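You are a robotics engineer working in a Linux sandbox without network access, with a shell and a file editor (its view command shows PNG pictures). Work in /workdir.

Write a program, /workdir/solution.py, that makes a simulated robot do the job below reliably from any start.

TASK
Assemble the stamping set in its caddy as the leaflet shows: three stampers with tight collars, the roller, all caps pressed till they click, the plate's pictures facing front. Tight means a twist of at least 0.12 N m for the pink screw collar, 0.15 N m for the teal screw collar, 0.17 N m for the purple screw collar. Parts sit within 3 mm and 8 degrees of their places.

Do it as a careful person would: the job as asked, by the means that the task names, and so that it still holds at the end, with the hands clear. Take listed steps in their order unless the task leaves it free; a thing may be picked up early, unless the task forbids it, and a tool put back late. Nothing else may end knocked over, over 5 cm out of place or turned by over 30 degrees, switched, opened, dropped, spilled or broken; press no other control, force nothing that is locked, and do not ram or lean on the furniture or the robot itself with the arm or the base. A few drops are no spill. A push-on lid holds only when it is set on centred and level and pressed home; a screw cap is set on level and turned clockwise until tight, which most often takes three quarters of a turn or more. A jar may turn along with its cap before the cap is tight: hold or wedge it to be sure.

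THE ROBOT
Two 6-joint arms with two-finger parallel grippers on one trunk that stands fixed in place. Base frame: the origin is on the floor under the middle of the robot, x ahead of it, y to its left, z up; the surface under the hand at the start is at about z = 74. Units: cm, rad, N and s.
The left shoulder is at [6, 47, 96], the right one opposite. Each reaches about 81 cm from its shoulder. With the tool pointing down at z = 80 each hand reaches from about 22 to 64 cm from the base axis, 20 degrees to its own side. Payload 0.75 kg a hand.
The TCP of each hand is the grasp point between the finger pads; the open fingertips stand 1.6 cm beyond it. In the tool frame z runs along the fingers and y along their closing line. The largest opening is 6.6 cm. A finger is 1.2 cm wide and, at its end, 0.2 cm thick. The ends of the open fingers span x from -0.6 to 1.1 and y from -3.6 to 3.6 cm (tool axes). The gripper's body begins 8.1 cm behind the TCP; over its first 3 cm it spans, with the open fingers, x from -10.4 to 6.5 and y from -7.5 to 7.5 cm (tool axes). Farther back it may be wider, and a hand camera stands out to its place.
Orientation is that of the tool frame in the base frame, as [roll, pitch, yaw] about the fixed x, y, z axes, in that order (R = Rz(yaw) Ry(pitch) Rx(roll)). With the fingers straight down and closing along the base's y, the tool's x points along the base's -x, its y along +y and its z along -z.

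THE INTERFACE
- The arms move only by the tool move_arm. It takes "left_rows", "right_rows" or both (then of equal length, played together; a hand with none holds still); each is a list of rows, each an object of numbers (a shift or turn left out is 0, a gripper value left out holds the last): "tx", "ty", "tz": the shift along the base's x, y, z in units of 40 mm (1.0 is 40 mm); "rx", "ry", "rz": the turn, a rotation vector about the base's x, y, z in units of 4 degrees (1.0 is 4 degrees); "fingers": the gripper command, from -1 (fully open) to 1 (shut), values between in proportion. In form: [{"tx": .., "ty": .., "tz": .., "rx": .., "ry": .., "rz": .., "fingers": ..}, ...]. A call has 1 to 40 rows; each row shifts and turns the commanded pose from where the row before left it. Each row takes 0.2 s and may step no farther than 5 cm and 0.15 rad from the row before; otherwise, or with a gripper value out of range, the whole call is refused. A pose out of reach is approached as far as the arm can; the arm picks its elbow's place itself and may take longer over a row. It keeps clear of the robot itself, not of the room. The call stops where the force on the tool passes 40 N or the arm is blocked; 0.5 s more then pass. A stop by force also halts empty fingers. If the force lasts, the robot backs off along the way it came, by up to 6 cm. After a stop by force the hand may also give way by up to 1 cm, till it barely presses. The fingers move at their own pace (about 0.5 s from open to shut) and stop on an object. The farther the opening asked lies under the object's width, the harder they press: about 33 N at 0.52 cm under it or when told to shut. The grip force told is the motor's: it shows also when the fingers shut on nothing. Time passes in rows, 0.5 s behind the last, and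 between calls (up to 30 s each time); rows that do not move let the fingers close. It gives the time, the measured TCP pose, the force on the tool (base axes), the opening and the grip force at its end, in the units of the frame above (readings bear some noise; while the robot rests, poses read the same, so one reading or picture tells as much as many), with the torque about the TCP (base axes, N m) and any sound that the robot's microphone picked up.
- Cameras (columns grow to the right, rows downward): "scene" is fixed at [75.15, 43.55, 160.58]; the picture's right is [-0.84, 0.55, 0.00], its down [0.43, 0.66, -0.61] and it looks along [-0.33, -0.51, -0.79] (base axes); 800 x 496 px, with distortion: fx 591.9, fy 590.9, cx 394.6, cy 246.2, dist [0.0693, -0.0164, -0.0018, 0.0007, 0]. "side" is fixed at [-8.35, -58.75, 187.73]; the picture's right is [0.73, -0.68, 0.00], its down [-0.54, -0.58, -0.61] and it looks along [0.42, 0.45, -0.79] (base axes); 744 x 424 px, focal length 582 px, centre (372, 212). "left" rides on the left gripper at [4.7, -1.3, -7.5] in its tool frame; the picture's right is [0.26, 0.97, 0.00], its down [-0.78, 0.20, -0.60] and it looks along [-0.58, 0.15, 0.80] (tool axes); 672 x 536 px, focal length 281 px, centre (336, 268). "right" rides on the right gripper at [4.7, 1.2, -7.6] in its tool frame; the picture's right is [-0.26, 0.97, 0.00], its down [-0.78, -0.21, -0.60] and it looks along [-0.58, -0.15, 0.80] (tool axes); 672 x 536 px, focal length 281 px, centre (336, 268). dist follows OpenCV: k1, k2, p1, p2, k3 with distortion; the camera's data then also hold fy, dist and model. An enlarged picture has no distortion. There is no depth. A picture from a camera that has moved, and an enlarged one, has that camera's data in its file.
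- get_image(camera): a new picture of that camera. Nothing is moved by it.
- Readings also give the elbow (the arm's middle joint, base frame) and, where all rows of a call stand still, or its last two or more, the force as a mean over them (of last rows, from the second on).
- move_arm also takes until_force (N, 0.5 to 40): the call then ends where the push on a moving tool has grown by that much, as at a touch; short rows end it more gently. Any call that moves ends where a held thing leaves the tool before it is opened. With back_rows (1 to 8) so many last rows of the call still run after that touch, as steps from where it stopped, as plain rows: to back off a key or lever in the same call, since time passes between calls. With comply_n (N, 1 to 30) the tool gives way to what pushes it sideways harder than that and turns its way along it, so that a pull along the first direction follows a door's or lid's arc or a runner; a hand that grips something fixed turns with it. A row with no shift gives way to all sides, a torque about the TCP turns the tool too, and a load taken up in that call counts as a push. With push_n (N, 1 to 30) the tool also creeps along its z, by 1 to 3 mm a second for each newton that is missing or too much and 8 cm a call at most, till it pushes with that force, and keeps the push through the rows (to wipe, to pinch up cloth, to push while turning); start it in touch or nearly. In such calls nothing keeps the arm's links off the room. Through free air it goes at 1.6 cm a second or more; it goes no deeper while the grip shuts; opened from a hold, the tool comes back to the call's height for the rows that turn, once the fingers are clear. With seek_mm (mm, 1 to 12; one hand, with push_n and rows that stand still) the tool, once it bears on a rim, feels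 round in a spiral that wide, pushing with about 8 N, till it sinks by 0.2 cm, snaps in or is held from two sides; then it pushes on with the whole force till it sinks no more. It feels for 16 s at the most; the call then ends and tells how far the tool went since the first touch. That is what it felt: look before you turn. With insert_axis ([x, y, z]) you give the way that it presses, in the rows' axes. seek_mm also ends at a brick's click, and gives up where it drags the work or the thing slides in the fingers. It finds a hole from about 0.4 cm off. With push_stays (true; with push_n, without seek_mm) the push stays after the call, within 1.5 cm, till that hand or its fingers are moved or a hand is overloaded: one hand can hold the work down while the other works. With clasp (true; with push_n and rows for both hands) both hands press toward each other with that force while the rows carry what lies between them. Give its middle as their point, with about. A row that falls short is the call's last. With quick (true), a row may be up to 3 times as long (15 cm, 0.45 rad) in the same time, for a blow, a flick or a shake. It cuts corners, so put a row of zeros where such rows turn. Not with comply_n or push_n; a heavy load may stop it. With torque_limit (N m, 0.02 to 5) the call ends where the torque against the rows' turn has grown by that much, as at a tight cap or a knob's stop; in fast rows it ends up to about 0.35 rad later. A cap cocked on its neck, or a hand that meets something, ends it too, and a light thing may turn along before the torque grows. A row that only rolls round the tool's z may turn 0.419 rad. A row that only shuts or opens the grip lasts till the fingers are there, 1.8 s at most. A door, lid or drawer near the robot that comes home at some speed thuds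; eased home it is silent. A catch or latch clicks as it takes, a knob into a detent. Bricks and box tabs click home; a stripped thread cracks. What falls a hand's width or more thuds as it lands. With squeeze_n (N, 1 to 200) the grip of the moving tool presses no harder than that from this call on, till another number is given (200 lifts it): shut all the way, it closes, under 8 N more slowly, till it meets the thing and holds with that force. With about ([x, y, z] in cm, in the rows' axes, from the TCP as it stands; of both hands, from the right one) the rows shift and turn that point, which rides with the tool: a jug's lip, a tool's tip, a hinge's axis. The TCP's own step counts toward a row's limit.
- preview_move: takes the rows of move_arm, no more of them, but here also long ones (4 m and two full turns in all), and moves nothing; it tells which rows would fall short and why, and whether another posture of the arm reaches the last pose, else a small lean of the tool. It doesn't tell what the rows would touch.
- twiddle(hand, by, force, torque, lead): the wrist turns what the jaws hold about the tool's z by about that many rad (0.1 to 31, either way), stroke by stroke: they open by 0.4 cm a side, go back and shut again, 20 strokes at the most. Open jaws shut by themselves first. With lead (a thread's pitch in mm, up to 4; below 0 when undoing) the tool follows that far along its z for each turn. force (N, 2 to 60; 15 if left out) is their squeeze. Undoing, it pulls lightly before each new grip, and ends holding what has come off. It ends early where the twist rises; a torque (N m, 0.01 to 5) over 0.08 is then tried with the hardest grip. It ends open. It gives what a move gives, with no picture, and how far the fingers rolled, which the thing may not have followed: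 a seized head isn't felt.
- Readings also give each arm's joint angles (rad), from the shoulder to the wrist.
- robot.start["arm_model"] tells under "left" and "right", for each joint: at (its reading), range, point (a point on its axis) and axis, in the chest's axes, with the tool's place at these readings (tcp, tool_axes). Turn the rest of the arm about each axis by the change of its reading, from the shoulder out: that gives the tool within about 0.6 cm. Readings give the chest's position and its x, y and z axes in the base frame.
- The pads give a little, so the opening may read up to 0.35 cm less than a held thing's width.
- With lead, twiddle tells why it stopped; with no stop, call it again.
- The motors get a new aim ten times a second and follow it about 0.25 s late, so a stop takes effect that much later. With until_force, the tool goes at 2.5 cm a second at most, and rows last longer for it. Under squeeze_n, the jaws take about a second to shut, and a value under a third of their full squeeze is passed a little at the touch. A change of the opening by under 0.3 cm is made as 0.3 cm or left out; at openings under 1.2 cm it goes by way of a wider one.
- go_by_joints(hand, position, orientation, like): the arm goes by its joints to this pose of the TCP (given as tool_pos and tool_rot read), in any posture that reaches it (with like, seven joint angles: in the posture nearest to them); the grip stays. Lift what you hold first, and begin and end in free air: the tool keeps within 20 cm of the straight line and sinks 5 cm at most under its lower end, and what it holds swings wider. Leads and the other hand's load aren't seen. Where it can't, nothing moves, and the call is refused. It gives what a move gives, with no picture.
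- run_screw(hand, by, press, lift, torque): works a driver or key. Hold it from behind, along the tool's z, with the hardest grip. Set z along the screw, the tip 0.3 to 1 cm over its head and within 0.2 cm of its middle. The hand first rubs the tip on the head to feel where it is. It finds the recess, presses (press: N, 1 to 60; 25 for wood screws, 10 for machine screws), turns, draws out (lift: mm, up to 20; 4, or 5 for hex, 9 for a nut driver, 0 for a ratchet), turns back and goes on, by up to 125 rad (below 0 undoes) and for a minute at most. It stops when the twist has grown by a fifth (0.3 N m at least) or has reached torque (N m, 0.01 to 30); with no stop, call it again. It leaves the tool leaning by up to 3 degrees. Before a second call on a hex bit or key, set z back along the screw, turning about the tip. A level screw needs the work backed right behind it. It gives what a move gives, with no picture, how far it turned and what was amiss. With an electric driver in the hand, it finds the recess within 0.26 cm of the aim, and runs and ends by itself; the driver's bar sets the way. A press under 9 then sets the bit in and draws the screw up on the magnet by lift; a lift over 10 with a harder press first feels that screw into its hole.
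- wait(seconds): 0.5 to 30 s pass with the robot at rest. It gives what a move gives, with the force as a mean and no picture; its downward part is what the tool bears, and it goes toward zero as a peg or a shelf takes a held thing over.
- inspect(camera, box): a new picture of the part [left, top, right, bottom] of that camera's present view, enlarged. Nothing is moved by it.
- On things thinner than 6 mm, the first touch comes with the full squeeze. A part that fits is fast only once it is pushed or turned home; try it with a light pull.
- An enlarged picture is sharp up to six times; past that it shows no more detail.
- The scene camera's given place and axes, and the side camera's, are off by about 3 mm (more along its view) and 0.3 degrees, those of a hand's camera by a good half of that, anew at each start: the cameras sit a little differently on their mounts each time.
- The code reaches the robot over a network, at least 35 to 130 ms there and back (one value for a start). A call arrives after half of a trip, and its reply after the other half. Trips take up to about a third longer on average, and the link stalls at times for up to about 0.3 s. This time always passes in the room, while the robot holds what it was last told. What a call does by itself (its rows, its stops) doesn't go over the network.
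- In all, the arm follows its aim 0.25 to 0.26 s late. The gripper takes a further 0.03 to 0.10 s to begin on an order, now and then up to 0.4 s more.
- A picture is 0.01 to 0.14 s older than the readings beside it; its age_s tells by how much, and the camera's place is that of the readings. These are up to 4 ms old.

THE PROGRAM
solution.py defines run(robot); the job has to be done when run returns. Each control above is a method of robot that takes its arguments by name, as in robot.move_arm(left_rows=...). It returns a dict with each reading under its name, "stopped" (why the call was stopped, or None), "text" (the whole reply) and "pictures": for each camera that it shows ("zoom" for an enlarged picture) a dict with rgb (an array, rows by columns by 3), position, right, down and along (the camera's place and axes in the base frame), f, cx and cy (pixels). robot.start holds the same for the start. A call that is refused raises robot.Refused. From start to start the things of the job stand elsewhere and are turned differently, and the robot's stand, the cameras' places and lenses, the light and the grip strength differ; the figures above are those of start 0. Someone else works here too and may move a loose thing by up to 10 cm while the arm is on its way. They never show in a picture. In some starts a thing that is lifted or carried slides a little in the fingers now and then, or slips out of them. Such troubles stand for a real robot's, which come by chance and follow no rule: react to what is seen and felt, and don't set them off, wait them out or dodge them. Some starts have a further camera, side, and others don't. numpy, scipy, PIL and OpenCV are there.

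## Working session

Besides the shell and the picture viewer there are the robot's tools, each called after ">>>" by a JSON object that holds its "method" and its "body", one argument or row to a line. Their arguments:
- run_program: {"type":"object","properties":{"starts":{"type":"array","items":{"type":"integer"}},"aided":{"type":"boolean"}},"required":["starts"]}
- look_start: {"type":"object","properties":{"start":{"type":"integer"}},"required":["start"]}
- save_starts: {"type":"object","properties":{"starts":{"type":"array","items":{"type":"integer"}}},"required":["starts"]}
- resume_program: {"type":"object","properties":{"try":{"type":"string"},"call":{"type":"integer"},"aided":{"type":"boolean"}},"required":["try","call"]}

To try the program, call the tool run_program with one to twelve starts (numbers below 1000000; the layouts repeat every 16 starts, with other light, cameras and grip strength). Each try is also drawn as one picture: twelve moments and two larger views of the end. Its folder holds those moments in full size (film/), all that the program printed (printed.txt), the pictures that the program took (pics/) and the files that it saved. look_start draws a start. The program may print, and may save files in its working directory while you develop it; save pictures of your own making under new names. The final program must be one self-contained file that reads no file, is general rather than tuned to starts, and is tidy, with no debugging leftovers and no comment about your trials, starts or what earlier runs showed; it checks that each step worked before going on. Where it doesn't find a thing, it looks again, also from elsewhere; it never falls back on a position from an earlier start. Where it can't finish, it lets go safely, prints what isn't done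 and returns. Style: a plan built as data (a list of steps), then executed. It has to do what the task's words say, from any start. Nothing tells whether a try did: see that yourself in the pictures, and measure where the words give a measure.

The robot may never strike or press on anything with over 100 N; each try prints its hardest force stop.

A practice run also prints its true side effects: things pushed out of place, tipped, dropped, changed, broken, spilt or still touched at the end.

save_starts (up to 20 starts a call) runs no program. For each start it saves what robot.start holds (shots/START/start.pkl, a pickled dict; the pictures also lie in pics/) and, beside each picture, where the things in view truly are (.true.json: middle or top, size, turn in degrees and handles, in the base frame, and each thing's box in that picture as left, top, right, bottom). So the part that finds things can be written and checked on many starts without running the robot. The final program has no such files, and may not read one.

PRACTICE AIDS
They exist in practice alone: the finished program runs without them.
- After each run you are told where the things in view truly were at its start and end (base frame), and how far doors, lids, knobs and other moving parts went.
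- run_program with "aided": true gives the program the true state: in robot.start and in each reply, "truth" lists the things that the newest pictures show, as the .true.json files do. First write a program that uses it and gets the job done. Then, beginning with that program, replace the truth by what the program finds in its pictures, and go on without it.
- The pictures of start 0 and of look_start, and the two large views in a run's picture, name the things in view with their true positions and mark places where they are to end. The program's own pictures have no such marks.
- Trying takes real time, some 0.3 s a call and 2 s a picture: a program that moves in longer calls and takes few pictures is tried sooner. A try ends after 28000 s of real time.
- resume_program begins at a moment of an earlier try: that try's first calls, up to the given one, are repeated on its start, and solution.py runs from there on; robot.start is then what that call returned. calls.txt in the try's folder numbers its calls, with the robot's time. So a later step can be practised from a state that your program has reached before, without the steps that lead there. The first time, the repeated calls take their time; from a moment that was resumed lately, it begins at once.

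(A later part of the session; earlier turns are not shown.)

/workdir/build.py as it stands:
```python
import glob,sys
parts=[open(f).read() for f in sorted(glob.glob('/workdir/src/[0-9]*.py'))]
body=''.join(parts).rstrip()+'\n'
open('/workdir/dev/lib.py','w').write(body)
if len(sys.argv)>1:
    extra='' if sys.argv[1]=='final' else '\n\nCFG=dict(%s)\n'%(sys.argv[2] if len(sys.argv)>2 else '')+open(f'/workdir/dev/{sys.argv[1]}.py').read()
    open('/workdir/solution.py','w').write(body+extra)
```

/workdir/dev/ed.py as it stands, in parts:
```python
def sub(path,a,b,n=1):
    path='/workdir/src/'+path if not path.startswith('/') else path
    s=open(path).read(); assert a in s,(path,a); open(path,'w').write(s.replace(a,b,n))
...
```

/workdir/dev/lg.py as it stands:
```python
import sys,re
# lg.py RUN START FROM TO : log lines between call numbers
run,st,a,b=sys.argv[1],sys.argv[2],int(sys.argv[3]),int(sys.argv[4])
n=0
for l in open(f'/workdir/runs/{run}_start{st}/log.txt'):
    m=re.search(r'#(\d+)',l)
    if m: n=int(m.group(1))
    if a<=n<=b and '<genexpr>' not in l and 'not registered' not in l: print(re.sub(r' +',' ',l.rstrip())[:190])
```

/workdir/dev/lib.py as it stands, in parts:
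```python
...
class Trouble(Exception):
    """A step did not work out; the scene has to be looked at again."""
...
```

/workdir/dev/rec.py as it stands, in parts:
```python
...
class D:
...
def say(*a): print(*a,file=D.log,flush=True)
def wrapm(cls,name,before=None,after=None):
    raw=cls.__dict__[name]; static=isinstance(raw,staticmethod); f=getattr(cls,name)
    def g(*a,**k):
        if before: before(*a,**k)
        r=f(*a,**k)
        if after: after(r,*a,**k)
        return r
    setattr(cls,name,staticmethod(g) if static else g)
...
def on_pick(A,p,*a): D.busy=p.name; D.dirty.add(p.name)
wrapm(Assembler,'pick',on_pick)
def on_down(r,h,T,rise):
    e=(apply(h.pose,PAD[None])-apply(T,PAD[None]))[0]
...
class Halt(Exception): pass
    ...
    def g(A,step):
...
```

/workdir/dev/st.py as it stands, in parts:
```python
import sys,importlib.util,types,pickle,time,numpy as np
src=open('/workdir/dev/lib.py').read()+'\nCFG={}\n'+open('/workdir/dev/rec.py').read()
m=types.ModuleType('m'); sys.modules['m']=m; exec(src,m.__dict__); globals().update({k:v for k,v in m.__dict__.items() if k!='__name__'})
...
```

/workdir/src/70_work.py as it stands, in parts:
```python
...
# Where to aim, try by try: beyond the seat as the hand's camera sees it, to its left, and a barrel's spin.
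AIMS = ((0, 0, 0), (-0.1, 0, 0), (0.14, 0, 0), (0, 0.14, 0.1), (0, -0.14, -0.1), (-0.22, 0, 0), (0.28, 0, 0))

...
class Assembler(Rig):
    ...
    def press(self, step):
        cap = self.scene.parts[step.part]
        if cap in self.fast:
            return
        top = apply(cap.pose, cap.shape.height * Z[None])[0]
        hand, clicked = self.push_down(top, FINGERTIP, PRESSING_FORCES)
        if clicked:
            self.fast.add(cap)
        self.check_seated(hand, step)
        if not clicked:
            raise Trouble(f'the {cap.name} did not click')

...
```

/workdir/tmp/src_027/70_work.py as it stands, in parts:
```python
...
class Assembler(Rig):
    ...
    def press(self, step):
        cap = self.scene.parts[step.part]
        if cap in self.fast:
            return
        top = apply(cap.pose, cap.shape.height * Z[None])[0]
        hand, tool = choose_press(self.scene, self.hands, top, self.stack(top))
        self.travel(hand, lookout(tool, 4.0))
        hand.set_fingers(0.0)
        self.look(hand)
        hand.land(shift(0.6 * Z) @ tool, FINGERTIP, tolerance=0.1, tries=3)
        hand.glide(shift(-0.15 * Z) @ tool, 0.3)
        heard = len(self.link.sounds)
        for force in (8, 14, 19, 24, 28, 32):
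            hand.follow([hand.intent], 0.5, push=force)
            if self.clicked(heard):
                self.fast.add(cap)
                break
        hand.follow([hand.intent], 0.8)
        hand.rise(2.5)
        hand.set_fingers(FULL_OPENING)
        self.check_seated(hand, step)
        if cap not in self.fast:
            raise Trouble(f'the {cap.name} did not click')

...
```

```bash
cd /workdir/dev; python - <<'E'
from ed import *
f='/workdir/src/70_work.py'
sub(f,'''        cap = self.scene.parts[step.part]
        if cap in self.fast:
            return
        top =''','''        """Presses a cap till it clicks; one that has clicked as it was set on is pressed home all the same."""
        cap = self.scene.parts[step.part]
        top =''')
sub(f,"""        if not clicked:
            raise Trouble(f'the {cap.name} did not click')""","""        if cap not in self.fast:
            raise Trouble(f'the {cap.name} did not click')""")
sub(f,"(-0.22, 0, 0), (0.28, 0, 0))","(-0.22, 0, 0), (0.28, 0, 0),\n        (0, 0, 0.5))")
E
cd ..; python dev/lg.py 040 86 1340 1600 | cut -c1-200 | head -90
```

```text
 #1340 locate s0.94 [ 37.53 -11.37 77.79] err [ 0.09 0.27 -0.01] tilt 5/5
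 grasp right tilt 31 az 99 camz -0.5 q [ 0.59 0.49 1.88 0.89 0.67 -1.53] h5.2 rise 2.6 6 0.2s
 #1344 locate s0.94 [ 37.49 -11.68 77.94] err [ 0.04 -0.04 0.14] tilt 5/5
 #1350 held s0.92 sup0.92 w0.12 foot [ 1.12 -0.02 6.35] err [-0.01 0.03 0.18] tilt 5/5
 #1352 held s0.95 sup0.95 w0.12 foot [1.01 0.01 6.35] err [ 0.06 -0.07 0.27] tilt 5/5
 place seat right tilt 28 az 81 camz -0.5 q [ 0.58 1.15 0.51 0.46 1.14 -1.06]
 #1357 held s0.69 sup0.69 w0.12 foot [ 0.81 -0.03 6.4 ] err [ 0.08 -0.12 0.26] tilt 5/5
 #1361 move_arm STOP stopped in row 2 (right hand): the force on the tool passed its limit at 40 N (the readings are from after the
 restate True right [0. 0. 0. 0. 0. 0.] -> [ -0. 16. -20. -2. 13. 6.]
 place rest [ 37.23 -11.78 74.95] up [0.08 0.03 1. ] v100.0 right tilt 24 az 101 camz -0.4 q [ 0.63 0.48 1.82 0.66 0.71 -1.3 ]
 #1368 held s0.69 sup0.69 w0.12 foot [0.87 0. 6.39] err [0.05 0.09 0.24] tilt 6/7
 #1373 held s0.68 sup0.68 w0.12 foot [ 0.77 -0.02 6.38] err [-0.02 0.1 0.26] tilt 5/6
 #1378 held s0.72 sup0.72 w0.12 foot [ 0.82 -0.02 6.37] err [0.03 0.02 0.3 ] tilt 6/7
 #1378 insert from [-0.03 -0.05 2.46] [-0.2 0.5 0. ] true [-0.04 -0.06 2.16]
 #1381 INS plate rest 0.33 F [-6. -4. 9.] | 8 d2,4 | 21 d4,21 | 43 d5,13
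 TROUBLE #1381 stopped in row 2 (right hand): the force on the tool passed its limit at 40 N (the readings are from after the stop); the commanded pose is now the measured one
 #1402 survey 1s caddy [53.45 -2.14 77.2 ] leaflet [71.38 -2.98]
STEP 22 put plate #1402 t2150
 grasp right tilt 29 az 99 camz -0.5 q [ 0.6 0.48 1.85 0.81 0.69 -1.44] h5.2 rise 2.6 6 0.1s
 #1408 locate s0.92 [ 37.45 -11.53 77.83] err [0.01 0.11 0.03] tilt 4/4
 grasp right tilt 30 az 98 camz -0.5 q [ 0.59 0.48 1.89 0.89 0.66 -1.54] h5.2 rise 2.6 6 0.1s
 #1412 locate s0.92 [ 37.45 -11.59 77.85] err [0. 0.05 0.05] tilt 5/4
 #1418 held s0.93 sup0.93 w0.12 foot [ 1.34 -0.05 6.3 ] err [-0.04 0.04 0.03] tilt 4/4
 #1420 held s0.94 sup0.94 w0.12 foot [ 1.14 -0.01 6.31] err [-0.01 0.01 0.11] tilt 5/5
 place seat right tilt 29 az 82 camz -0.5 q [ 0.57 1.13 0.57 0.5 1.1 -1.1 ]
 #1425 held s0.70 sup0.70 w0.12 foot [ 0.91 -0.04 6.36] err [ 0.06 -0.07 0.13] tilt 5/5
 #1434 held s0.74 sup0.74 w0.12 foot [ 0.92 -0.06 6.34] err [ 0.06 -0. 0.18] tilt 5/5
 #1434 insert from [0.04 0. 1.53] [ 0.1 -0.4 -0.2] true [-0.04 0. 1.36]
 #1436 INS plate seat -0.13 F [-4. -3. 2.] | 14 d1,10 | -3 d1,4
 #1439 move_arm STOP stopped in row 9 (right hand): the force on the tool passed its limit at 40 N (the readings are from after the
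 restate True right [0. 0. 0. 0. 0. 0.] -> [ 0. 2. 33. 5. -19. -13.]
 TROUBLE #1440 stopped in row 9 (right hand): the force on the tool passed its limit at 40 N (the readings are from after the stop); the commanded pose is now the measured one
 #1461 survey 2s caddy [53.45 -2.14 77.2 ] leaflet [71.38 -2.98]
STEP 22 put plate #1461 t2226
 grasp right tilt 38 az 89 camz 0.6 q [0.53 1.17 0.56 0.7 1.08 1.94] h5.2 rise 2.4 6 0.0s
 #1467 locate s0.97 [57.14 -1.64 78.58] err [-0.01 -0.1 -0.02] tilt 1/0
 grasp right tilt 38 az 88 camz 0.6 q [0.53 1.16 0.59 0.71 1.06 1.92] h5.2 rise 2.4 6 0.1s
 #1473 locate s0.97 [57.16 -1.64 78.58] err [ 0.01 -0.1 -0.02] tilt 1/0
 => truth [57.2, -1.4, 78.6] tilt 0 yaw -90.0 off seat [-0. 0.1 -0. ]
STEP 23 push_home plate #1473 t2249
 #1491 wedged s0.88 [ 0.05 -0.03 0.05] [-1. -0.] err [ 0.05 -0.13 0.05] tilt 1/0
 #1491 wedged s0.88 [0.01 0.02 0.03] [1. 1.] err [ 0.01 -0.09 0.03] tilt 2/0
 #1491 wedged s0.99 [-0.03 0.07 -0.05] [ 0. -2.] err [-0.03 -0.03 -0.05] tilt 2/0
 => truth [57.2, -1.4, 78.6] tilt 0 yaw -90.0 off seat [-0. 0.1 -0. ]
 #1505 survey 0s caddy [53.45 -2.14 77.2 ] leaflet [71.38 -2.98]
```

```bash
cd /workdir; for f in runs/034_start*/log.txt runs/040_start*/log.txt; do echo -n "$(echo $f | cut -d/ -f2) "; awk '/STEP 22/{p=1} p' $f | grep "place seat\|INS plate seat\|STOP\|TROUBLE\|pushed" | sed 's/  */ /g; s/place seat//; s/camz [^ ]* //; s/F \[.*//; s/stopped in.*//' | cut -c1-70 | tr '\n' '|'; echo; done
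```

```text
034_start64   left tilt 45 az -85 q [-0.58 1.12 0.7 -0.77 0.9 1.37]| #1510 INS plate seat 0.79 |  left tilt 46 az -88 q [-0.56 1.18 0.59 -0.79 0.98 1.33]| #1555 INS plate seat 1.35 |  left tilt 45 az -85 q [-0.57 1.12 0.71 -0.78 0.9 1.38]| #1569 INS plate seat 1.08 |  left tilt 45 az -85 q [-0.57 1.12 0.71 -0.78 0.9 1.38]| #1587 INS plate seat 1.08 |  left tilt 45 az -85 q [-0.57 1.12 0.71 -0.79 0.9 1.39]| #1614 INS plate seat 0.72 |  left tilt 45 az -85 q [-0.58 1.11 0.71 -0.78 0.89 1.39]| #1650 INS plate seat 1.01 |  left tilt 45 az -85 q [-0.57 1.12 0.7 -0.78 0.9 1.38]| #1695 INS plate seat 1.02 | TROUBLE #1739 the plate does not go in|  left tilt 44 az -85 q [-0.57 1.12 0.7 -0.77 0.91 1.38]| #1793 INS plate seat 0.86 |  left tilt 43 az -85 q [-0.58 1.12 0.7 -0.74 0.91 1.36]| #1817 INS plate seat 0.16 |
034_start65   left tilt 37 az -90 q [-0.64 1.03 0.85 -0.65 0.95 1.2 ]| #1384 INS plate seat 0.66 |  left tilt 35 az -91 q [-0.64 1.05 0.8 -0.6 0.99 1.15]| #1402 INS plate seat 1.53 |  left tilt 36 az -91 q [-0.64 1.05 0.8 -0.6 0.99 1.15]| #1440 INS plate seat 0.20 |
034_start66   right tilt 22 az 89 q [ 0.68 1.03 0.76 0.26 1.13 -0.96]| #1443 INS plate seat 0.16 |
034_start68   left tilt 41 az -84 q [-0.56 1.11 0.66 -0.76 0.96 1.42]| #1535 INS plate seat -0.43 |
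034_start69   right tilt 15 az 90 q [ 0.78 1.03 0.74 0.21 1.19 -0.91]| #1412 INS plate seat 0.12 |
034_start70   right tilt 30 az 81 q [ 0.57 1.1 0.62 0.51 1.07 -1.12]| #1807 INS plate seat 0.37 | TROUBLE #1816 the plate does not show in its slot|
034_start73   right tilt 22 az 88 q [ 0.66 1.01 0.79 0.32 1.12 -1.01]| #1456 INS plate seat 1.24 |  right tilt 22 az 89 q [ 0.65 1.01 0.79 0.33 1.12 -1.02]| #1483 INS plate seat 0.13 |
034_start75   right tilt 29 az 81 q [ 0.58 1.13 0.54 0.46 1.12 -1.13]| #1757 INS plate seat 0.45 |
034_start76   left tilt 34 az -84 q [-0.63 1.12 0.64 -0.49 1.01 1.04]| #2026 INS plate seat 0.06 |
034_start77   right tilt 22 az 90 q [ 0.66 1.03 0.75 0.31 1.15 -1.04]| #1385 INS plate seat 0.43 |
034_start78   right tilt 23 az 88 q [ 0.62 1.01 0.79 0.4 1.14 -0.96]| #1129 INS plate seat 1.14 |  right tilt 23 az 88 q [ 0.62 1.01 0.78 0.4 1.14 -0.96]| #1143 INS plate seat -0.03 |
034_start79   right tilt 13 az 91 q [ 0.7 1.06 0.66 0.15 1.22 -0.92]| #1359 move_arm STOP | #1361 move_arm STOP | TROUBLE #1362 | #1365 move_arm STOP | #1369 move_arm STOP | #1373 move_arm STOP |
040_start80   left tilt 43 az -87 q [-0.57 1.17 0.6 -0.74 0.97 1.31]| #1412 INS plate seat 1.61 |  left tilt 41 az -85 q [-0.59 1.15 0.62 -0.68 0.95 1.28]| #1430 INS plate seat 1.28 |  left tilt 41 az -84 q [-0.59 1.14 0.63 -0.67 0.95 1.28]| #1464 INS plate seat 1.39 |  left tilt 41 az -83 q [-0.59 1.11 0.69 -0.69 0.91 1.31]| #1487 INS plate seat 1.18 |  left tilt 42 az -83 q [-0.59 1.11 0.69 -0.7 0.91 1.32]| #1523 INS plate seat 1.02 |  left tilt 43 az -85 q [-0.58 1.13 0.67 -0.73 0.92 1.33]| #1569 INS plate seat 0.06 |
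040_start81   left tilt 39 az -89 q [-0.64 1.02 0.86 -0.67 0.92 1.22]| #1335 INS plate seat 1.11 | #1374 pushed [52.78 -3.22 82.27] right False|
040_start82   right tilt 14 az 87 q [ 0.68 1.01 0.75 0.12 1.24 -0.88]| #1685 INS plate seat 0.16 | #1728 pushed [51.88 -4.11 82.38] right False|
040_start83   right tilt 31 az 89 q [ 0.5 1.03 0.8 0.55 1.06 -1.32]| #1306 INS plate seat 0.03 |
040_start84   left tilt 42 az -85 q [-0.55 1.13 0.63 -0.78 0.98 1.42]| #1405 INS plate seat 1.00 |  left tilt 40 az -85 q [-0.56 1.15 0.59 -0.74 1.01 1.38]| #1433 INS plate seat -0.07 |
040_start85   left tilt 20 az -91 q [-0.75 0.96 0.87 -0.34 1.06 0.89]| #1386 INS plate seat 0.18 |
040_start86   right tilt 28 az 81 q [ 0.58 1.15 0.51 0.46 1.14 -1.06]| #1361 move_arm STOP | TROUBLE #1381 |  right tilt 29 az 82 q [ 0.57 1.13 0.57 0.5 1.1 -1.1 ]| #1436 INS plate seat -0.13 | #1439 move_arm STOP | TROUBLE #1440 |
040_start89   right tilt 16 az 87 q [ 0.65 0.99 0.81 0.22 1.18 -0.98]| #1316 INS plate seat 0.14 |
040_start90   left tilt 22 az -88 q [-0.77 0.96 0.9 -0.29 1.04 0.96]| #1252 INS plate seat 1.55 |  left tilt 19 az -90 q [-0.77 0.99 0.83 -0.25 1.11 0.92]| #1266 INS plate seat 0.22 |
040_start91 
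040_start92 
040_start95   right tilt 15 az 91 q [ 0.67 0.97 0.84 0.19 1.12 -0.97]| #1321 INS plate seat 0.40 |
```

```bash
cd /workdir; python - <<'E'
s=open('dev/rec.py').read()
s=s.replace("wrapm(Assembler,'pick',on_pick)","wrapm(Assembler,'pick',on_pick)\nwrapm(Assembler,'drag',on_pick,lambda r,A,p,g,m,pose: say('  #%d dragged'%D.n,p.middle,'w%.2f'%g.hand.opening))")
open('dev/rec.py','w').write(s)
E
python build.py rec "troubles=8"; python -c "import ast;ast.parse(open('solution.py').read())"; cp -r src tmp/src_041
```

```text
(no output)
```

>>> {"method": "run_program", "body": {
  "starts": [91,92,124,140,123,130,134,137,128,131,132,138],
  "aided": true
}}

```text
start 91: the program ran to its end; ended at 2451 s after 1569 calls; force stops 0; side effects: none; picture: runs/041_start91/film.png
truly, at the start (base frame, cm): pink stamper barrel middle [67.7, 21.6, 75.2], turned 94.0 degrees; small jelly head middle [41.4, 15.2, 76.0], turned -146.0 degrees; teal stamper barrel middle [68.3, 15.7, 75.6], turned -89.0 degrees; medium jelly head middle [38.6, 26.6, 76.0], turned 89.0 degrees; purple stamper barrel middle [46.9, 26.7, 77.4], turned 105.0 degrees; large jelly head middle [51.9, 18.9, 76.0], turned -11.0 degrees; roller handle middle [36.4, -19.6, 80.6], turned -10.0 degrees; refill roll middle [51.7, -29.2, 77.2], turned -90.0 degrees; winter picture plate middle [37.4, -11.5, 77.8], turned -90.0 degrees; pink screw collar middle [59.0, -21.0, 75.6], turned -90.0 degrees; pink dust cap middle [37.3, -29.5, 75.8], turned -90.0 degrees; teal screw collar middle [44.5, -29.5, 75.6], turned -90.0 degrees; teal dust cap middle [37.3, 1.0, 75.8], turned -90.0 degrees; purple screw collar middle [46.1, -21.1, 75.6], turned -3.0 degrees;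 purple dust cap middle [37.7, 10.0, 75.8], turned -90.0 degrees; yellow end cap middle [51.7, -21.2, 75.4], turned -90.0 degrees
truly, at the end (base frame, cm): pink stamper barrel middle [51.6, 8.4, 78.2], turned 87.0 degrees; teal stamper barrel middle [51.6, 1.9, 78.2], turned -91.0 degrees; purple stamper barrel middle [51.6, -5.2, 78.2], turned -31.0 degrees; roller handle middle [51.5, -12.2, 81.0], turned -9.0 degrees; refill roll middle [51.6, -12.2, 83.5], turned -31.0 degrees; winter picture plate middle [57.0, -1.4, 78.6], turned -90.0 degrees; pink screw collar middle [51.6, 8.4, 80.8], turned -29.0 degrees; pink dust cap middle [51.6, 8.4, 82.1], turned -147.0 degrees; teal screw collar middle [51.6, 2.0, 80.8], turned -145.0 degrees; teal dust cap middle [51.6, 2.0, 82.1], turned -13.0 degrees; purple screw collar middle [51.6, -5.2, 80.8], turned -102.0 degrees; purple dust cap middle [51.6, -5.2, 82.1], turned -71.0 degrees; yellow end cap middle [51.5, -12.2, 86.6], turned 160.0 degrees; wrist cushion middle [50.9, 65.3, 75.9], turned -88.0 degrees; walnut bridge middle [58.6, 71.0, 75.6], turned -89.0 degrees
done 24 of 24 calls 1569 real 1742 []

start 92: the program ran to its end; ended at 2260 s after 1494 calls; force stops 0; side effects: none; picture: runs/041_start92/film.png
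truly, at the start (base frame, cm): pink stamper barrel middle [65.3, 19.3, 76.6], turned 155.0 degrees; small jelly head middle [45.5, 11.3, 76.0], turned -48.0 degrees; teal stamper barrel middle [66.3, 3.5, 75.6], turned 100.0 degrees; medium jelly head middle [34.7, 23.2, 76.0], turned 101.0 degrees; purple stamper barrel middle [43.0, 18.9, 77.4], turned -127.0 degrees; large jelly head middle [51.1, 24.1, 76.0], turned 99.0 degrees; roller handle middle [66.8, -33.5, 79.8], turned -13.0 degrees; refill roll middle [51.7, -29.2, 77.2], turned -90.0 degrees; winter picture plate middle [37.4, -11.5, 77.8], turned -90.0 degrees; pink screw collar middle [59.0, -21.0, 75.6], turned -90.0 degrees; pink dust cap middle [37.3, -29.5, 75.8], turned -90.0 degrees; teal screw collar middle [44.5, -29.5, 75.6], turned -90.0 degrees; teal dust cap middle [35.6, -1.2, 75.8], turned -42.0 degrees; purple screw collar middle [44.5, -21.2, 75.6], turned -90.0 degrees; purple dust cap middle [37.7, 10.0, 75.8], turned -90.0 degrees; yellow end cap middle [51.7, -21.2, 75.4], turned -90.0 degrees
truly, at the end (base frame, cm): pink stamper barrel middle [51.6, 8.3, 78.2], turned 147.0 degrees; teal stamper barrel middle [51.5, 1.9, 78.2], turned 27.0 degrees; purple stamper barrel middle [51.5, -5.3, 78.2], turned -91.0 degrees; roller handle middle [51.5, -12.3, 81.0], turned -84.0 degrees; refill roll middle [51.5, -12.4, 83.5], turned -50.0 degrees; winter picture plate middle [57.2, -1.5, 78.6], turned -90.0 degrees; pink screw collar middle [51.6, 8.3, 80.8], turned -62.0 degrees; pink dust cap middle [51.6, 8.3, 82.1], turned -149.0 degrees; teal screw collar middle [51.5, 1.9, 80.8], turned 26.0 degrees; teal dust cap middle [51.5, 1.9, 82.1], turned 21.0 degrees; purple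 screw collar middle [51.5, -5.3, 80.8], turned -36.0 degrees; purple dust cap middle [51.5, -5.3, 82.3], turned -115.0 degrees; yellow end cap middle [51.5, -12.3, 86.6], turned 159.0 degrees
done 24 of 24 calls 1494 real 1585 []

start 124: the program ran to its end; ended at 2313 s after 1561 calls; force stops 0; side effects: none; picture: runs/041_start124/film.png
truly, at the start (base frame, cm): pink stamper barrel middle [65.3, 19.3, 76.6], turned 155.0 degrees; small jelly head middle [45.5, 11.3, 76.0], turned -48.0 degrees; teal stamper barrel middle [66.3, 3.5, 75.6], turned 100.0 degrees; medium jelly head middle [34.7, 23.2, 76.0], turned 101.0 degrees; purple stamper barrel middle [43.0, 18.9, 77.4], turned -127.0 degrees; large jelly head middle [51.1, 24.1, 76.0], turned 99.0 degrees; roller handle middle [66.8, -33.5, 79.8], turned -13.0 degrees; refill roll middle [51.7, -29.2, 77.2], turned -90.0 degrees; winter picture plate middle [37.4, -11.5, 77.8], turned -90.0 degrees; pink screw collar middle [59.0, -21.0, 75.6], turned -90.0 degrees; pink dust cap middle [37.3, -29.5, 75.8], turned -90.0 degrees; teal screw collar middle [44.5, -29.5, 75.6], turned -90.0 degrees; teal dust cap middle [35.6, -1.2, 75.8], turned -42.0 degrees; purple screw collar middle [44.5, -21.2, 75.6], turned -90.0 degrees; purple dust cap middle [37.7, 10.0, 75.8], turned -90.0 degrees; yellow end cap middle [51.7, -21.2, 75.4], turned -90.0 degrees
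truly, at the end (base frame, cm): pink stamper barrel middle [51.6, 8.3, 78.2], turned 147.0 degrees; teal stamper barrel middle [51.6, 1.9, 78.2], turned 88.0 degrees; purple stamper barrel middle [51.5, -5.3, 78.2], turned -91.0 degrees; roller handle middle [51.5, -12.3, 81.0], turned -83.0 degrees; refill roll middle [51.5, -12.3, 83.5], turned 28.0 degrees; winter picture plate middle [61.1, -1.8, 76.0], turned -90.0 degrees; pink screw collar middle [51.6, 8.3, 80.8], turned 1.0 degrees; pink dust cap middle [51.6, 8.3, 82.1], turned -140.0 degrees; teal screw collar middle [51.6, 1.9, 80.8], turned 20.0 degrees; teal dust cap middle [51.6, 1.9, 82.1], turned 8.0 degrees; purple screw collar middle [51.5, -5.3, 80.8], turned 18.0 degrees; purple dust cap middle [51.6, -5.3, 82.3], turned -118.0 degrees; yellow end cap middle [51.5, -12.3, 86.6], turned 156.0 degrees
push home the plate: the plate does not go home
put the plate: no grasp takes the plate to its place
put the plate: no grasp takes the plate to its place
put the plate: no grasp takes the plate to its place
put the plate: no grasp takes the plate to its place
put the plate: no grasp takes the plate to its place
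put the plate: no grasp takes the plate to its place
done 22 of 24 calls 1561 real 1717 ['23#1463 the plate does not go home', '22#1477 no grasp takes the plate to its place', '22#1491 no grasp takes the plate to its place', '22#1505 no grasp takes the plate to its place', '22#1519 no grasp takes the plate to its place', '22#1533 no grasp takes the plate to its place', '22#1547 no grasp takes the plate to its place', '22#1561 no grasp takes the plate to its place']

start 140: the program ran to its end; ended at 2215 s after 1452 calls; force stops 0; side effects: none; picture: runs/041_start140/film.png
truly, at the start (base frame, cm): pink stamper barrel middle [65.3, 19.3, 76.6], turned 155.0 degrees; small jelly head middle [45.5, 11.3, 76.0], turned -48.0 degrees; teal stamper barrel middle [66.3, 3.5, 75.6], turned 100.0 degrees; medium jelly head middle [34.7, 23.2, 76.0], turned 101.0 degrees; purple stamper barrel middle [43.0, 18.9, 77.4], turned -127.0 degrees; large jelly head middle [51.1, 24.1, 76.0], turned 99.0 degrees; roller handle middle [66.8, -33.5, 79.8], turned -13.0 degrees; refill roll middle [51.7, -29.2, 77.2], turned -90.0 degrees; winter picture plate middle [37.4, -11.5, 77.8], turned -90.0 degrees; pink screw collar middle [59.0, -21.0, 75.6], turned -90.0 degrees; pink dust cap middle [37.3, -29.5, 75.8], turned -90.0 degrees; teal screw collar middle [44.5, -29.5, 75.6], turned -90.0 degrees; teal dust cap middle [35.6, -1.2, 75.8], turned -42.0 degrees; purple screw collar middle [44.5, -21.2, 75.6], turned -90.0 degrees; purple dust cap middle [37.7, 10.0, 75.8], turned -90.0 degrees; yellow end cap middle [51.7, -21.2, 75.4], turned -90.0 degrees
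truly, at the end (base frame, cm): pink stamper barrel middle [51.6, 8.3, 78.2], turned 86.0 degrees; teal stamper barrel middle [51.6, 1.9, 78.2], turned 88.0 degrees; purple stamper barrel middle [51.6, -5.3, 78.2], turned -91.0 degrees; roller handle middle [51.5, -12.3, 81.0], turned -84.0 degrees; refill roll middle [51.6, -12.3, 83.5], turned -20.0 degrees; winter picture plate middle [57.2, -1.5, 78.6], turned -90.0 degrees; pink screw collar middle [51.6, 8.3, 80.8], turned -179.0 degrees; pink dust cap middle [51.6, 8.3, 82.1], turned -134.0 degrees; teal screw collar middle [51.6, 1.9, 80.8], turned 18.0 degrees; teal dust cap middle [51.6, 1.9, 82.1], turned 5.0 degrees; purple screw collar middle [51.6, -5.3, 80.8], turned 32.0 degrees; purple dust cap middle [51.6, -5.3, 82.1], turned -157.0 degrees; yellow end cap middle [51.5, -12.3, 86.6], turned 160.0 degrees
done 24 of 24 calls 1452 real 1582 []

start 123: the program ran to its end; ended at 2570 s after 1812 calls; force stops 0; side effects: none; picture: runs/041_start123/film.png
truly, at the start (base frame, cm): pink stamper barrel middle [67.7, 21.7, 75.2], turned 94.0 degrees; small jelly head middle [41.4, 15.2, 76.0], turned -146.0 degrees; teal stamper barrel middle [68.3, 15.7, 75.6], turned -89.0 degrees; medium jelly head middle [38.6, 26.6, 76.0], turned 89.0 degrees; purple stamper barrel middle [46.9, 26.7, 77.4], turned 105.0 degrees; large jelly head middle [51.9, 18.9, 76.0], turned -11.0 degrees; roller handle middle [36.4, -19.6, 80.6], turned -10.0 degrees; refill roll middle [51.7, -29.2, 77.2], turned -90.0 degrees; winter picture plate middle [37.4, -11.5, 77.8], turned -90.0 degrees; pink screw collar middle [59.0, -21.0, 75.6], turned -90.0 degrees; pink dust cap middle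 [37.3, -29.5, 75.8], turned -90.0 degrees; teal screw collar middle [44.5, -29.5, 75.6], turned -90.0 degrees; teal dust cap middle [37.3, 1.0, 75.8], turned -90.0 degrees; purple screw collar middle [46.1, -21.1, 75.6], turned -3.0 degrees; purple dust cap middle [37.7, 10.0, 75.8], turned -90.0 degrees; yellow end cap middle [51.7, -21.2, 75.4], turned -90.0 degrees
truly, at the end (base frame, cm): pink stamper barrel middle [51.7, 8.3, 78.2], turned 87.0 degrees; teal stamper barrel middle [51.6, 1.9, 78.2], turned -91.0 degrees; purple stamper barrel middle [51.6, -5.3, 78.2], turned 148.0 degrees; roller handle middle [51.5, -12.3, 81.0], turned -35.0 degrees; refill roll middle [51.5, -12.2, 83.5], turned -20.0 degrees; winter picture plate middle [61.9, -1.2, 74.9], turned -91.0 degrees; pink screw collar middle [51.7, 8.3, 80.8], turned -31.0 degrees; pink dust cap middle [51.7, 8.3, 82.1], turned -135.0 degrees; teal screw collar middle [51.6, 1.9, 80.8], turned -21.0 degrees; teal dust cap middle [51.6, 1.9, 82.1], turned -110.0 degrees; purple screw collar middle [51.6, -5.3, 80.8], turned -117.0 degrees; purple dust cap middle [51.6, -5.3, 82.1], turned -111.0 degrees; yellow end cap middle [51.5, -12.3, 86.6], turned 158.0 degrees; stamping caddy middle [53.5, -2.0, 75.9], turned -90.0 degrees; grey parts board middle [48.5, -2.0, 75.3], turned -90.0 degrees; stamping set leaflet middle [78.9, -9.3, 87.3], turned -93.0 degrees
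push home the plate: the plate does not go home
put the plate: no grasp takes the plate to its place
put the plate: no grasp takes the plate to its place
put the plate: no grasp takes the plate to its place
put the plate: no grasp takes the plate to its place
put the plate: no grasp takes the plate to its place
put the plate: no grasp takes the plate to its place
not parked right
done 22 of 24 calls 1812 real 1788 ['23#1418 the plate does not go home', '22#1470 no grasp takes the plate to its place', '22#1527 no grasp takes the plate to its place', '22#1584 no grasp takes the plate to its place', '22#1641 no grasp takes the plate to its place', '22#1698 no grasp takes the plate to its place', '22#1755 no grasp takes the plate to its place', '22#1812 no grasp takes the plate to its place']

start 130: the program ran to its end; ended at 2152 s after 1383 calls; force stops 0; side effects: none; picture: runs/041_start130/film.png
truly, at the start (base frame, cm): pink stamper barrel middle [60.4, 4.2, 76.6], turned 133.0 degrees; small jelly head middle [31.3, 9.1, 76.0], turned -54.0 degrees; teal stamper barrel middle [61.8, -2.7, 75.6], turned 75.0 degrees; medium jelly head middle [34.3, 23.0, 76.0], turned -4.0 degrees; purple stamper barrel middle [44.0, 12.5, 77.4], turned 120.0 degrees; large jelly head middle [36.9, 11.3, 76.0], turned -120.0 degrees; roller handle middle [59.7, -36.6, 79.8], turned 111.0 degrees; refill roll middle [48.4, -35.0, 77.2], turned -157.0 degrees; winter picture plate middle [32.4, -16.5, 77.8], turned -90.0 degrees; pink screw collar middle [54.5, -24.4, 75.6], turned 23.0 degrees; pink dust cap middle [32.3, -34.5, 75.8], turned -90.0 degrees; teal screw collar middle [39.5, -34.5, 75.6], turned -90.0 degrees; teal dust cap middle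 [33.8, -6.5, 75.8], turned -76.0 degrees; purple screw collar middle [39.5, -26.2, 75.6], turned -90.0 degrees; purple dust cap middle [34.4, 2.3, 75.8], turned 52.0 degrees; yellow end cap middle [46.7, -26.2, 75.4], turned -90.0 degrees
truly, at the end (base frame, cm): pink stamper barrel middle [46.6, 3.3, 78.2], turned 148.0 degrees; teal stamper barrel middle [46.5, -3.1, 78.2], turned 88.0 degrees; purple stamper barrel middle [46.4, -10.3, 78.2], turned -152.0 degrees; roller handle middle [46.3, -17.3, 81.0], turned 1.0 degrees; refill roll middle [46.3, -17.3, 83.5], turned 35.0 degrees; winter picture plate middle [52.1, -6.6, 78.6], turned -91.0 degrees; pink screw collar middle [46.6, 3.3, 80.8], turned -28.0 degrees; pink dust cap middle [46.6, 3.3, 82.1], turned -115.0 degrees; teal screw collar middle [46.5, -3.1, 80.8], turned 25.0 degrees; teal dust cap middle [46.5, -3.1, 82.1], turned -35.0 degrees; purple screw collar middle [46.4, -10.3, 80.8], turned 30.0 degrees; purple dust cap middle [46.4, -10.3, 82.1], turned -59.0 degrees; yellow end cap middle [46.3, -17.3, 86.6], turned 101.0 degrees; grey parts board middle [43.5, -7.0, 75.3], turned -90.0 degrees
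done 24 of 24 calls 1383 real 1552 []

start 134: the program ran to its end; ended at 2316 s after 1494 calls; force stops 0; side effects: none; picture: runs/041_start134/film.png
truly, at the start (base frame, cm): pink stamper barrel middle [65.0, 12.3, 76.6], turned 11.0 degrees; small jelly head middle [40.4, 18.3, 76.0], turned 147.0 degrees; teal stamper barrel middle [68.5, 22.0, 75.6], turned 79.0 degrees; medium jelly head middle [42.4, 29.2, 76.0], turned -47.0 degrees; purple stamper barrel middle [51.7, 25.2, 77.4], turned -99.0 degrees; large jelly head middle [49.9, 18.3, 76.0], turned -124.0 degrees; roller handle middle [70.5, -31.9, 75.9], turned -110.0 degrees; refill roll middle [51.7, -29.2, 77.2], turned -90.0 degrees; winter picture plate middle [37.4, -11.5, 77.8], turned -90.0 degrees; pink screw collar middle [59.0, -21.0, 75.6], turned -90.0 degrees; pink dust cap middle [37.3, -29.5, 75.8], turned -90.0 degrees; teal screw collar middle [44.5, -29.5, 75.6], turned -90.0 degrees; teal dust cap middle [37.3, 1.0, 75.8], turned -90.0 degrees; purple screw collar middle [45.1, -19.3, 75.6], turned 13.0 degrees; purple dust cap middle [37.3, 8.8, 75.8], turned -160.0 degrees; yellow end cap middle [51.7, -21.2, 75.4], turned -90.0 degrees
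truly, at the end (base frame, cm): pink stamper barrel middle [51.6, 8.3, 78.2], turned -33.0 degrees; teal stamper barrel middle [51.6, 1.9, 78.2], turned 88.0 degrees; purple stamper barrel middle [51.6, -5.2, 78.2], turned 149.0 degrees; roller handle middle [51.5, -12.3, 81.0], turned -140.0 degrees; refill roll middle [51.5, -12.3, 83.5], turned -65.0 degrees; winter picture plate middle [57.3, -1.4, 78.6], turned -90.0 degrees; pink screw collar middle [51.6, 8.3, 80.8], turned -59.0 degrees; pink dust cap middle [51.6, 8.3, 82.1], turned -140.0 degrees; teal screw collar middle [51.6, 1.9, 80.8], turned -17.0 degrees; teal dust cap middle [51.6, 1.9, 82.1], turned -143.0 degrees; purple screw collar middle [51.6, -5.2, 80.8], turned 86.0 degrees; purple dust cap middle [51.6, -5.2, 82.1], turned -180.0 degrees; yellow end cap middle [51.5, -12.3, 86.6], turned 155.0 degrees
put the teal barrel: stopped in row 7 (left hand): the held thing left the tool; the commanded pose is now the measured one
done 24 of 24 calls 1494 real 1665 ['1#195 stopped in row 7 (left hand): the held thing left the tool; the comman']

start 137: the program ran to its end; ended at 2067 s after 1384 calls; force stops 0; side effects: none; picture: runs/041_start137/film.png
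truly, at the start (base frame, cm): pink stamper barrel middle [51.1, 17.3, 77.4], turned 67.0 degrees; small jelly head middle [30.0, -10.6, 76.0], turned -83.0 degrees; teal stamper barrel middle [62.3, 24.3, 76.6], turned -156.0 degrees; medium jelly head middle [28.1, 28.1, 75.2], turned 107.0 degrees; purple stamper barrel middle [37.7, 26.6, 77.0], turned 172.0 degrees; large jelly head middle [45.9, 17.8, 76.0], turned -168.0 degrees; roller handle middle [55.3, -45.0, 75.9], turned 171.0 degrees; refill roll middle [46.7, -34.2, 77.2], turned -90.0 degrees; winter picture plate middle [32.4, -16.5, 77.8], turned -90.0 degrees; pink screw collar middle [54.0, -26.0, 75.6], turned -90.0 degrees; pink dust cap middle [32.3, -34.5, 75.8], turned -90.0 degrees; teal screw collar middle [39.5, -34.5, 75.6], turned -90.0 degrees; teal dust cap middle [32.6, -5.0, 75.8], turned -176.0 degrees; purple screw collar middle [38.4, -24.2, 75.6], turned 102.0 degrees; purple dust cap middle [32.7, 5.0, 75.8], turned -90.0 degrees; yellow end cap middle [48.3, -24.7, 75.4], turned -52.0 degrees
truly, at the end (base frame, cm): pink stamper barrel middle [46.6, 3.2, 78.2], turned 29.0 degrees; teal stamper barrel middle [46.6, -3.1, 78.2], turned -151.0 degrees; purple stamper barrel middle [46.5, -10.3, 78.2], turned 29.0 degrees; roller handle middle [46.5, -17.3, 81.0], turned -59.0 degrees; refill roll middle [46.5, -17.3, 83.5], turned 110.0 degrees; winter picture plate middle [52.0, -6.5, 78.6], turned -90.0 degrees; pink screw collar middle [46.6, 3.2, 80.8], turned 2.0 degrees; pink dust cap middle [46.6, 3.2, 82.1], turned -119.0 degrees; teal screw collar middle [46.6, -3.1, 80.8], turned -6.0 degrees; teal dust cap middle [46.6, -3.1, 82.1], turned -161.0 degrees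; purple screw collar middle [46.5, -10.3, 80.8], turned 53.0 degrees; purple dust cap middle [46.5, -10.3, 82.1], turned 167.0 degrees; yellow end cap middle [46.5, -17.3, 86.6], turned 137.0 degrees; grey parts board middle [43.5, -7.0, 75.3], turned -90.0 degrees
put the pink cap: the pink cap does not sit right
done 24 of 24 calls 1384 real 1454 ['16#1083 the pink cap does not sit right']

start 128: the program ran to its end; ended at 2767 s after 1953 calls; force stops 1, the hardest at 40 N; side effects: none; picture: runs/041_start128/film.png
truly, at the start (base frame, cm): pink stamper barrel middle [60.6, 13.7, 77.4], turned 76.0 degrees; small jelly head middle [37.6, 31.9, 74.9], turned 161.0 degrees; teal stamper barrel middle [65.4, 3.9, 76.6], turned -69.0 degrees; medium jelly head middle [35.2, 5.4, 76.0], turned -17.0 degrees; purple stamper barrel middle [36.9, 21.2, 77.4], turned 19.0 degrees; large jelly head middle [44.8, 18.8, 76.0], turned -59.0 degrees; roller handle middle [64.6, -21.8, 79.8], turned 109.0 degrees; refill roll middle [51.7, -29.2, 77.2], turned -90.0 degrees; winter picture plate middle [37.4, -11.5, 77.8], turned -90.0 degrees; pink screw collar middle [59.0, -21.0, 75.6], turned -90.0 degrees; pink dust cap middle [37.3, -29.5, 75.8], turned -90.0 degrees; teal screw collar middle [44.5, -29.5, 75.6], turned -90.0 degrees; teal dust cap middle [37.0, -1.5, 75.8], turned -145.0 degrees; purple screw collar middle [44.5, -21.2, 75.6], turned -90.0 degrees; purple dust cap middle [36.3, 11.6, 75.8], turned -37.0 degrees; yellow end cap middle [51.7, -21.2, 75.4], turned -90.0 degrees
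truly, at the end (base frame, cm): pink stamper barrel middle [51.6, 8.2, 78.2], turned 26.0 degrees; teal stamper barrel middle [51.6, 1.8, 78.2], turned -31.0 degrees; purple stamper barrel middle [51.5, -5.3, 78.2], turned 89.0 degrees; roller handle middle [51.5, -12.4, 81.0], turned 88.0 degrees; refill roll middle [51.5, -12.4, 83.5], turned -50.0 degrees; winter picture plate middle [40.5, -11.4, 75.6], turned -86.0 degrees; pink screw collar middle [51.6, 8.2, 80.8], turned -30.0 degrees; pink dust cap middle [51.6, 8.2, 82.1], turned -150.0 degrees; teal screw collar middle [51.6, 1.8, 80.8], turned -15.0 degrees; teal dust cap middle [51.6, 1.8, 82.1], turned -92.0 degrees; purple screw collar middle [51.5, -5.3, 80.8], turned 15.0 degrees; purple dust cap middle [51.5, -5.3, 82.1], turned -111.0 degrees; yellow end cap middle [51.5, -12.4, 86.6], turned 170.0 degrees; stamping caddy middle [53.4, -2.1, 75.9], turned -90.0 degrees; grey parts board middle [48.5, -2.0, 75.3], turned -90.0 degrees; stamping set leaflet middle [80.0, -11.5, 87.3], turned -92.0 degrees
put the plate: the plate does not go in
put the plate: the plate is not where it was
put the plate: the plate is not where it was
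put the plate: the plate is not where it was
put the plate: the plate is not where it was
put the plate: the plate is not where it was
put the plate: the plate is not where it was
not parked left
done 22 of 24 calls 1953 real 1972 ['22#1496 the plate does not go in', '22#1563 the plate is not where it was', '22#1628 the plate is not where it was', '22#1693 the plate is not where it was', '22#1758 the plate is not where it was', '22#1823 the plate is not where it was', '22#1888 the plate is not where it was', '22#1953 the plate is not where it was']

start 131: the program ran to its end; ended at 1820 s after 1261 calls; force stops 0; side effects: none; picture: runs/041_start131/film.png
truly, at the start (base frame, cm): pink stamper barrel middle [62.1, 22.0, 77.4], turned -79.0 degrees; small jelly head middle [47.8, 10.1, 76.0], turned 8.0 degrees; teal stamper barrel middle [55.6, 24.1, 77.4], turned 148.0 degrees; medium jelly head middle [44.3, 5.3, 76.0], turned 128.0 degrees; purple stamper barrel middle [35.5, 20.4, 77.4], turned 30.0 degrees; large jelly head middle [35.3, 13.6, 76.0], turned -4.0 degrees; roller handle middle [67.0, -34.7, 79.8], turned 60.0 degrees; refill roll middle [51.9, -33.0, 77.2], turned 138.0 degrees; winter picture plate middle [37.4, -16.5, 77.8], turned -90.0 degrees; pink screw collar middle [59.0, -26.0, 75.6], turned -90.0 degrees; pink dust cap middle [37.5, -32.7, 75.8], turned -93.0 degrees; teal screw collar middle [44.5, -34.5, 75.6], turned -90.0 degrees; teal dust cap middle [37.0, -1.2, 75.8], turned 89.0 degrees; purple screw collar middle [44.5, -26.2, 75.6], turned -90.0 degrees; purple dust cap middle [37.7, 5.0, 75.8], turned -90.0 degrees; yellow end cap middle [51.7, -26.2, 75.4], turned -90.0 degrees
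truly, at the end (base frame, cm): pink stamper barrel middle [51.6, 3.3, 78.2], turned -32.0 degrees; teal stamper barrel middle [51.6, -3.1, 78.2], turned -151.0 degrees; purple stamper barrel middle [51.6, -10.3, 78.2], turned 88.0 degrees; roller handle middle [51.5, -17.3, 81.0], turned -18.0 degrees; refill roll middle [51.5, -17.3, 83.5], turned 143.0 degrees; winter picture plate middle [57.1, -6.6, 78.6], turned -90.0 degrees; pink screw collar middle [51.6, 3.3, 80.8], turned -178.0 degrees; pink dust cap middle [51.6, 3.3, 82.1], turned 30.0 degrees; teal screw collar middle [51.6, -3.1, 80.8], turned 9.0 degrees; teal dust cap middle [51.6, -3.1, 82.1], turned 70.0 degrees; purple screw collar middle [51.6, -10.3, 80.8], turned -106.0 degrees; purple dust cap middle [51.6, -10.3, 82.1], turned -167.0 degrees; yellow end cap middle [51.5, -17.3, 86.6], turned 176.0 degrees
done 24 of 24 calls 1261 real 1296 []

start 132: the program ran to its end; ended at 1782 s after 1203 calls; force stops 0; side effects: set collar small is still touched; picture: runs/041_start132/film.png
truly, at the start (base frame, cm): pink stamper barrel middle [57.8, 14.1, 77.4], turned 91.0 degrees; small jelly head middle [53.3, 21.9, 76.0], turned -150.0 degrees; teal stamper barrel middle [63.1, -9.4, 77.4], turned 105.0 degrees; medium jelly head middle [47.3, 23.3, 76.0], turned 104.0 degrees; purple stamper barrel middle [36.2, 28.4, 77.4], turned 137.0 degrees; large jelly head middle [36.0, 21.0, 76.0], turned -167.0 degrees; roller handle middle [71.6, -29.0, 79.8], turned -120.0 degrees; refill roll middle [53.0, -31.1, 77.2], turned 72.0 degrees; winter picture plate middle [37.4, -11.5, 77.8], turned -90.0 degrees; pink screw collar middle [59.2, -19.7, 75.6], turned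 77.0 degrees; pink dust cap middle [37.3, -29.5, 75.8], turned -90.0 degrees; teal screw collar middle [44.5, -29.5, 75.6], turned -90.0 degrees; teal dust cap middle [37.3, 1.0, 75.8], turned -90.0 degrees; purple screw collar middle [46.1, -20.7, 75.6], turned -94.0 degrees; purple dust cap middle [37.7, 10.0, 75.8], turned -90.0 degrees; yellow end cap middle [51.7, -21.2, 75.4], turned -90.0 degrees
truly, at the end (base frame, cm): pink stamper barrel middle [53.3, 8.4, 78.1], turned 99.0 degrees; small jelly head middle [56.3, 8.5, 78.6], turned 103.0 degrees; teal stamper barrel middle [51.6, 1.9, 78.2], turned 147.0 degrees; medium jelly head middle [51.5, 1.9, 81.2], turned -69.0 degrees; purple stamper barrel middle [51.5, -5.3, 78.2], turned 28.0 degrees; large jelly head middle [51.5, -5.3, 81.2], turned 44.0 degrees; roller handle middle [71.6, -29.0, 79.8], turned -120.0 degrees; refill roll middle [53.0, -31.1, 77.2], turned 72.0 degrees; winter picture plate middle [37.5, -11.5, 77.8], turned -90.0 degrees; pink screw collar middle [56.4, 8.5, 78.7], turned 100.0 degrees; pink dust cap middle [37.3, -29.5, 75.8], turned -90.0 degrees; teal screw collar middle [51.6, 1.9, 80.8], turned 51.0 degrees; teal dust cap middle [37.3, 1.0, 75.8], turned -90.0 degrees; purple screw collar middle [51.5, -5.3, 80.8], turned 154.0 degrees; purple dust cap middle [37.7, 10.0, 75.8], turned -90.0 degrees; yellow end cap middle [51.7, -21.2, 75.4], turned -90.0 degrees
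put the teal barrel: the fingers are 2.8 cm apart and do not hold the part
put the pink collar: the pink collar does not show in its place
put the pink barrel: the fingers are 3.1 cm apart and do not hold the part
put the pink barrel: the pink barrel does not show in its place
put the pink jelly: the pink jelly is not where it was
put the pink barrel: the fingers are 3.1 cm apart and do not hold the part
put the pink barrel: the fingers are 3.1 cm apart and do not hold the part
not parked left
done 8 of 24 calls 1203 real 1331 ['1#78 the fingers are 2.8 cm apart and do not hold the part', '10#808 the pink collar does not show in its place', '2#882 the fingers are 3.1 cm apart and do not hold the part', '2#984 the pink barrel does not show in its place', '5#1049 the pink jelly is not where it was', '2#1123 the fingers are 3.1 cm apart and do not hold the part', '2#1163 the fingers are 3.1 cm apart and do not hold the part', '2#1203 the fingers are 3.1 cm apart and do not hold the part']

start 138: the program ran to its end; ended at 1957 s after 1332 calls; force stops 0; side effects: none; picture: runs/041_start138/film.png
truly, at the start (base frame, cm): pink stamper barrel middle [54.7, 23.8, 76.6], turned -31.0 degrees; small jelly head middle [27.6, 23.2, 76.0], turned -139.0 degrees; teal stamper barrel middle [58.7, 0.7, 75.6], turned -111.0 degrees; medium jelly head middle [42.0, 21.3, 76.0], turned 24.0 degrees; purple stamper barrel middle [28.4, 35.0, 76.0], turned 3.0 degrees; large jelly head middle [35.1, 15.6, 76.0], turned -171.0 degrees; roller handle middle [50.9, -26.4, 80.6], turned -65.0 degrees; refill roll middle [40.4, -30.8, 77.2], turned 106.0 degrees; winter picture plate middle [27.4, -11.5, 77.8], turned -90.0 degrees; pink screw collar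 middle [49.0, -21.0, 75.6], turned -90.0 degrees; pink dust cap middle [27.3, -29.5, 75.8], turned -90.0 degrees; teal screw collar middle [34.5, -29.5, 75.6], turned -90.0 degrees; teal dust cap middle [28.0, -4.6, 75.8], turned 23.0 degrees; purple screw collar middle [34.5, -21.2, 75.6], turned -90.0 degrees; purple dust cap middle [27.7, 10.0, 75.8], turned -90.0 degrees; yellow end cap middle [41.7, -21.2, 75.4], turned -90.0 degrees
truly, at the end (base frame, cm): pink stamper barrel middle [41.5, 8.4, 78.2], turned -34.0 degrees; teal stamper barrel middle [41.5, 2.0, 78.2], turned -151.0 degrees; purple stamper barrel middle [41.4, -5.2, 78.2], turned 89.0 degrees; roller handle middle [41.3, -12.2, 81.0], turned -163.0 degrees; refill roll middle [41.3, -12.2, 83.5], turned -66.0 degrees; winter picture plate middle [47.1, -1.4, 78.6], turned -90.0 degrees; pink screw collar middle [41.5, 8.4, 80.8], turned -91.0 degrees; pink dust cap middle [41.5, 8.4, 82.1], turned -134.0 degrees; teal screw collar middle [41.5, 2.0, 80.8], turned -19.0 degrees; teal dust cap middle [41.5, 2.0, 82.1], turned 23.0 degrees; purple screw collar middle [41.4, -5.2, 80.8], turned -137.0 degrees; purple dust cap middle [41.4, -5.2, 82.1], turned -39.0 degrees; yellow end cap middle [41.3, -12.2, 86.6], turned -83.0 degrees; grey parts board middle [38.5, -2.0, 75.3], turned -90.0 degrees
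put the purple jelly: the purple jelly is not where it was
done 24 of 24 calls 1332 real 1514 ['3#234 the purple jelly is not where it was']
```

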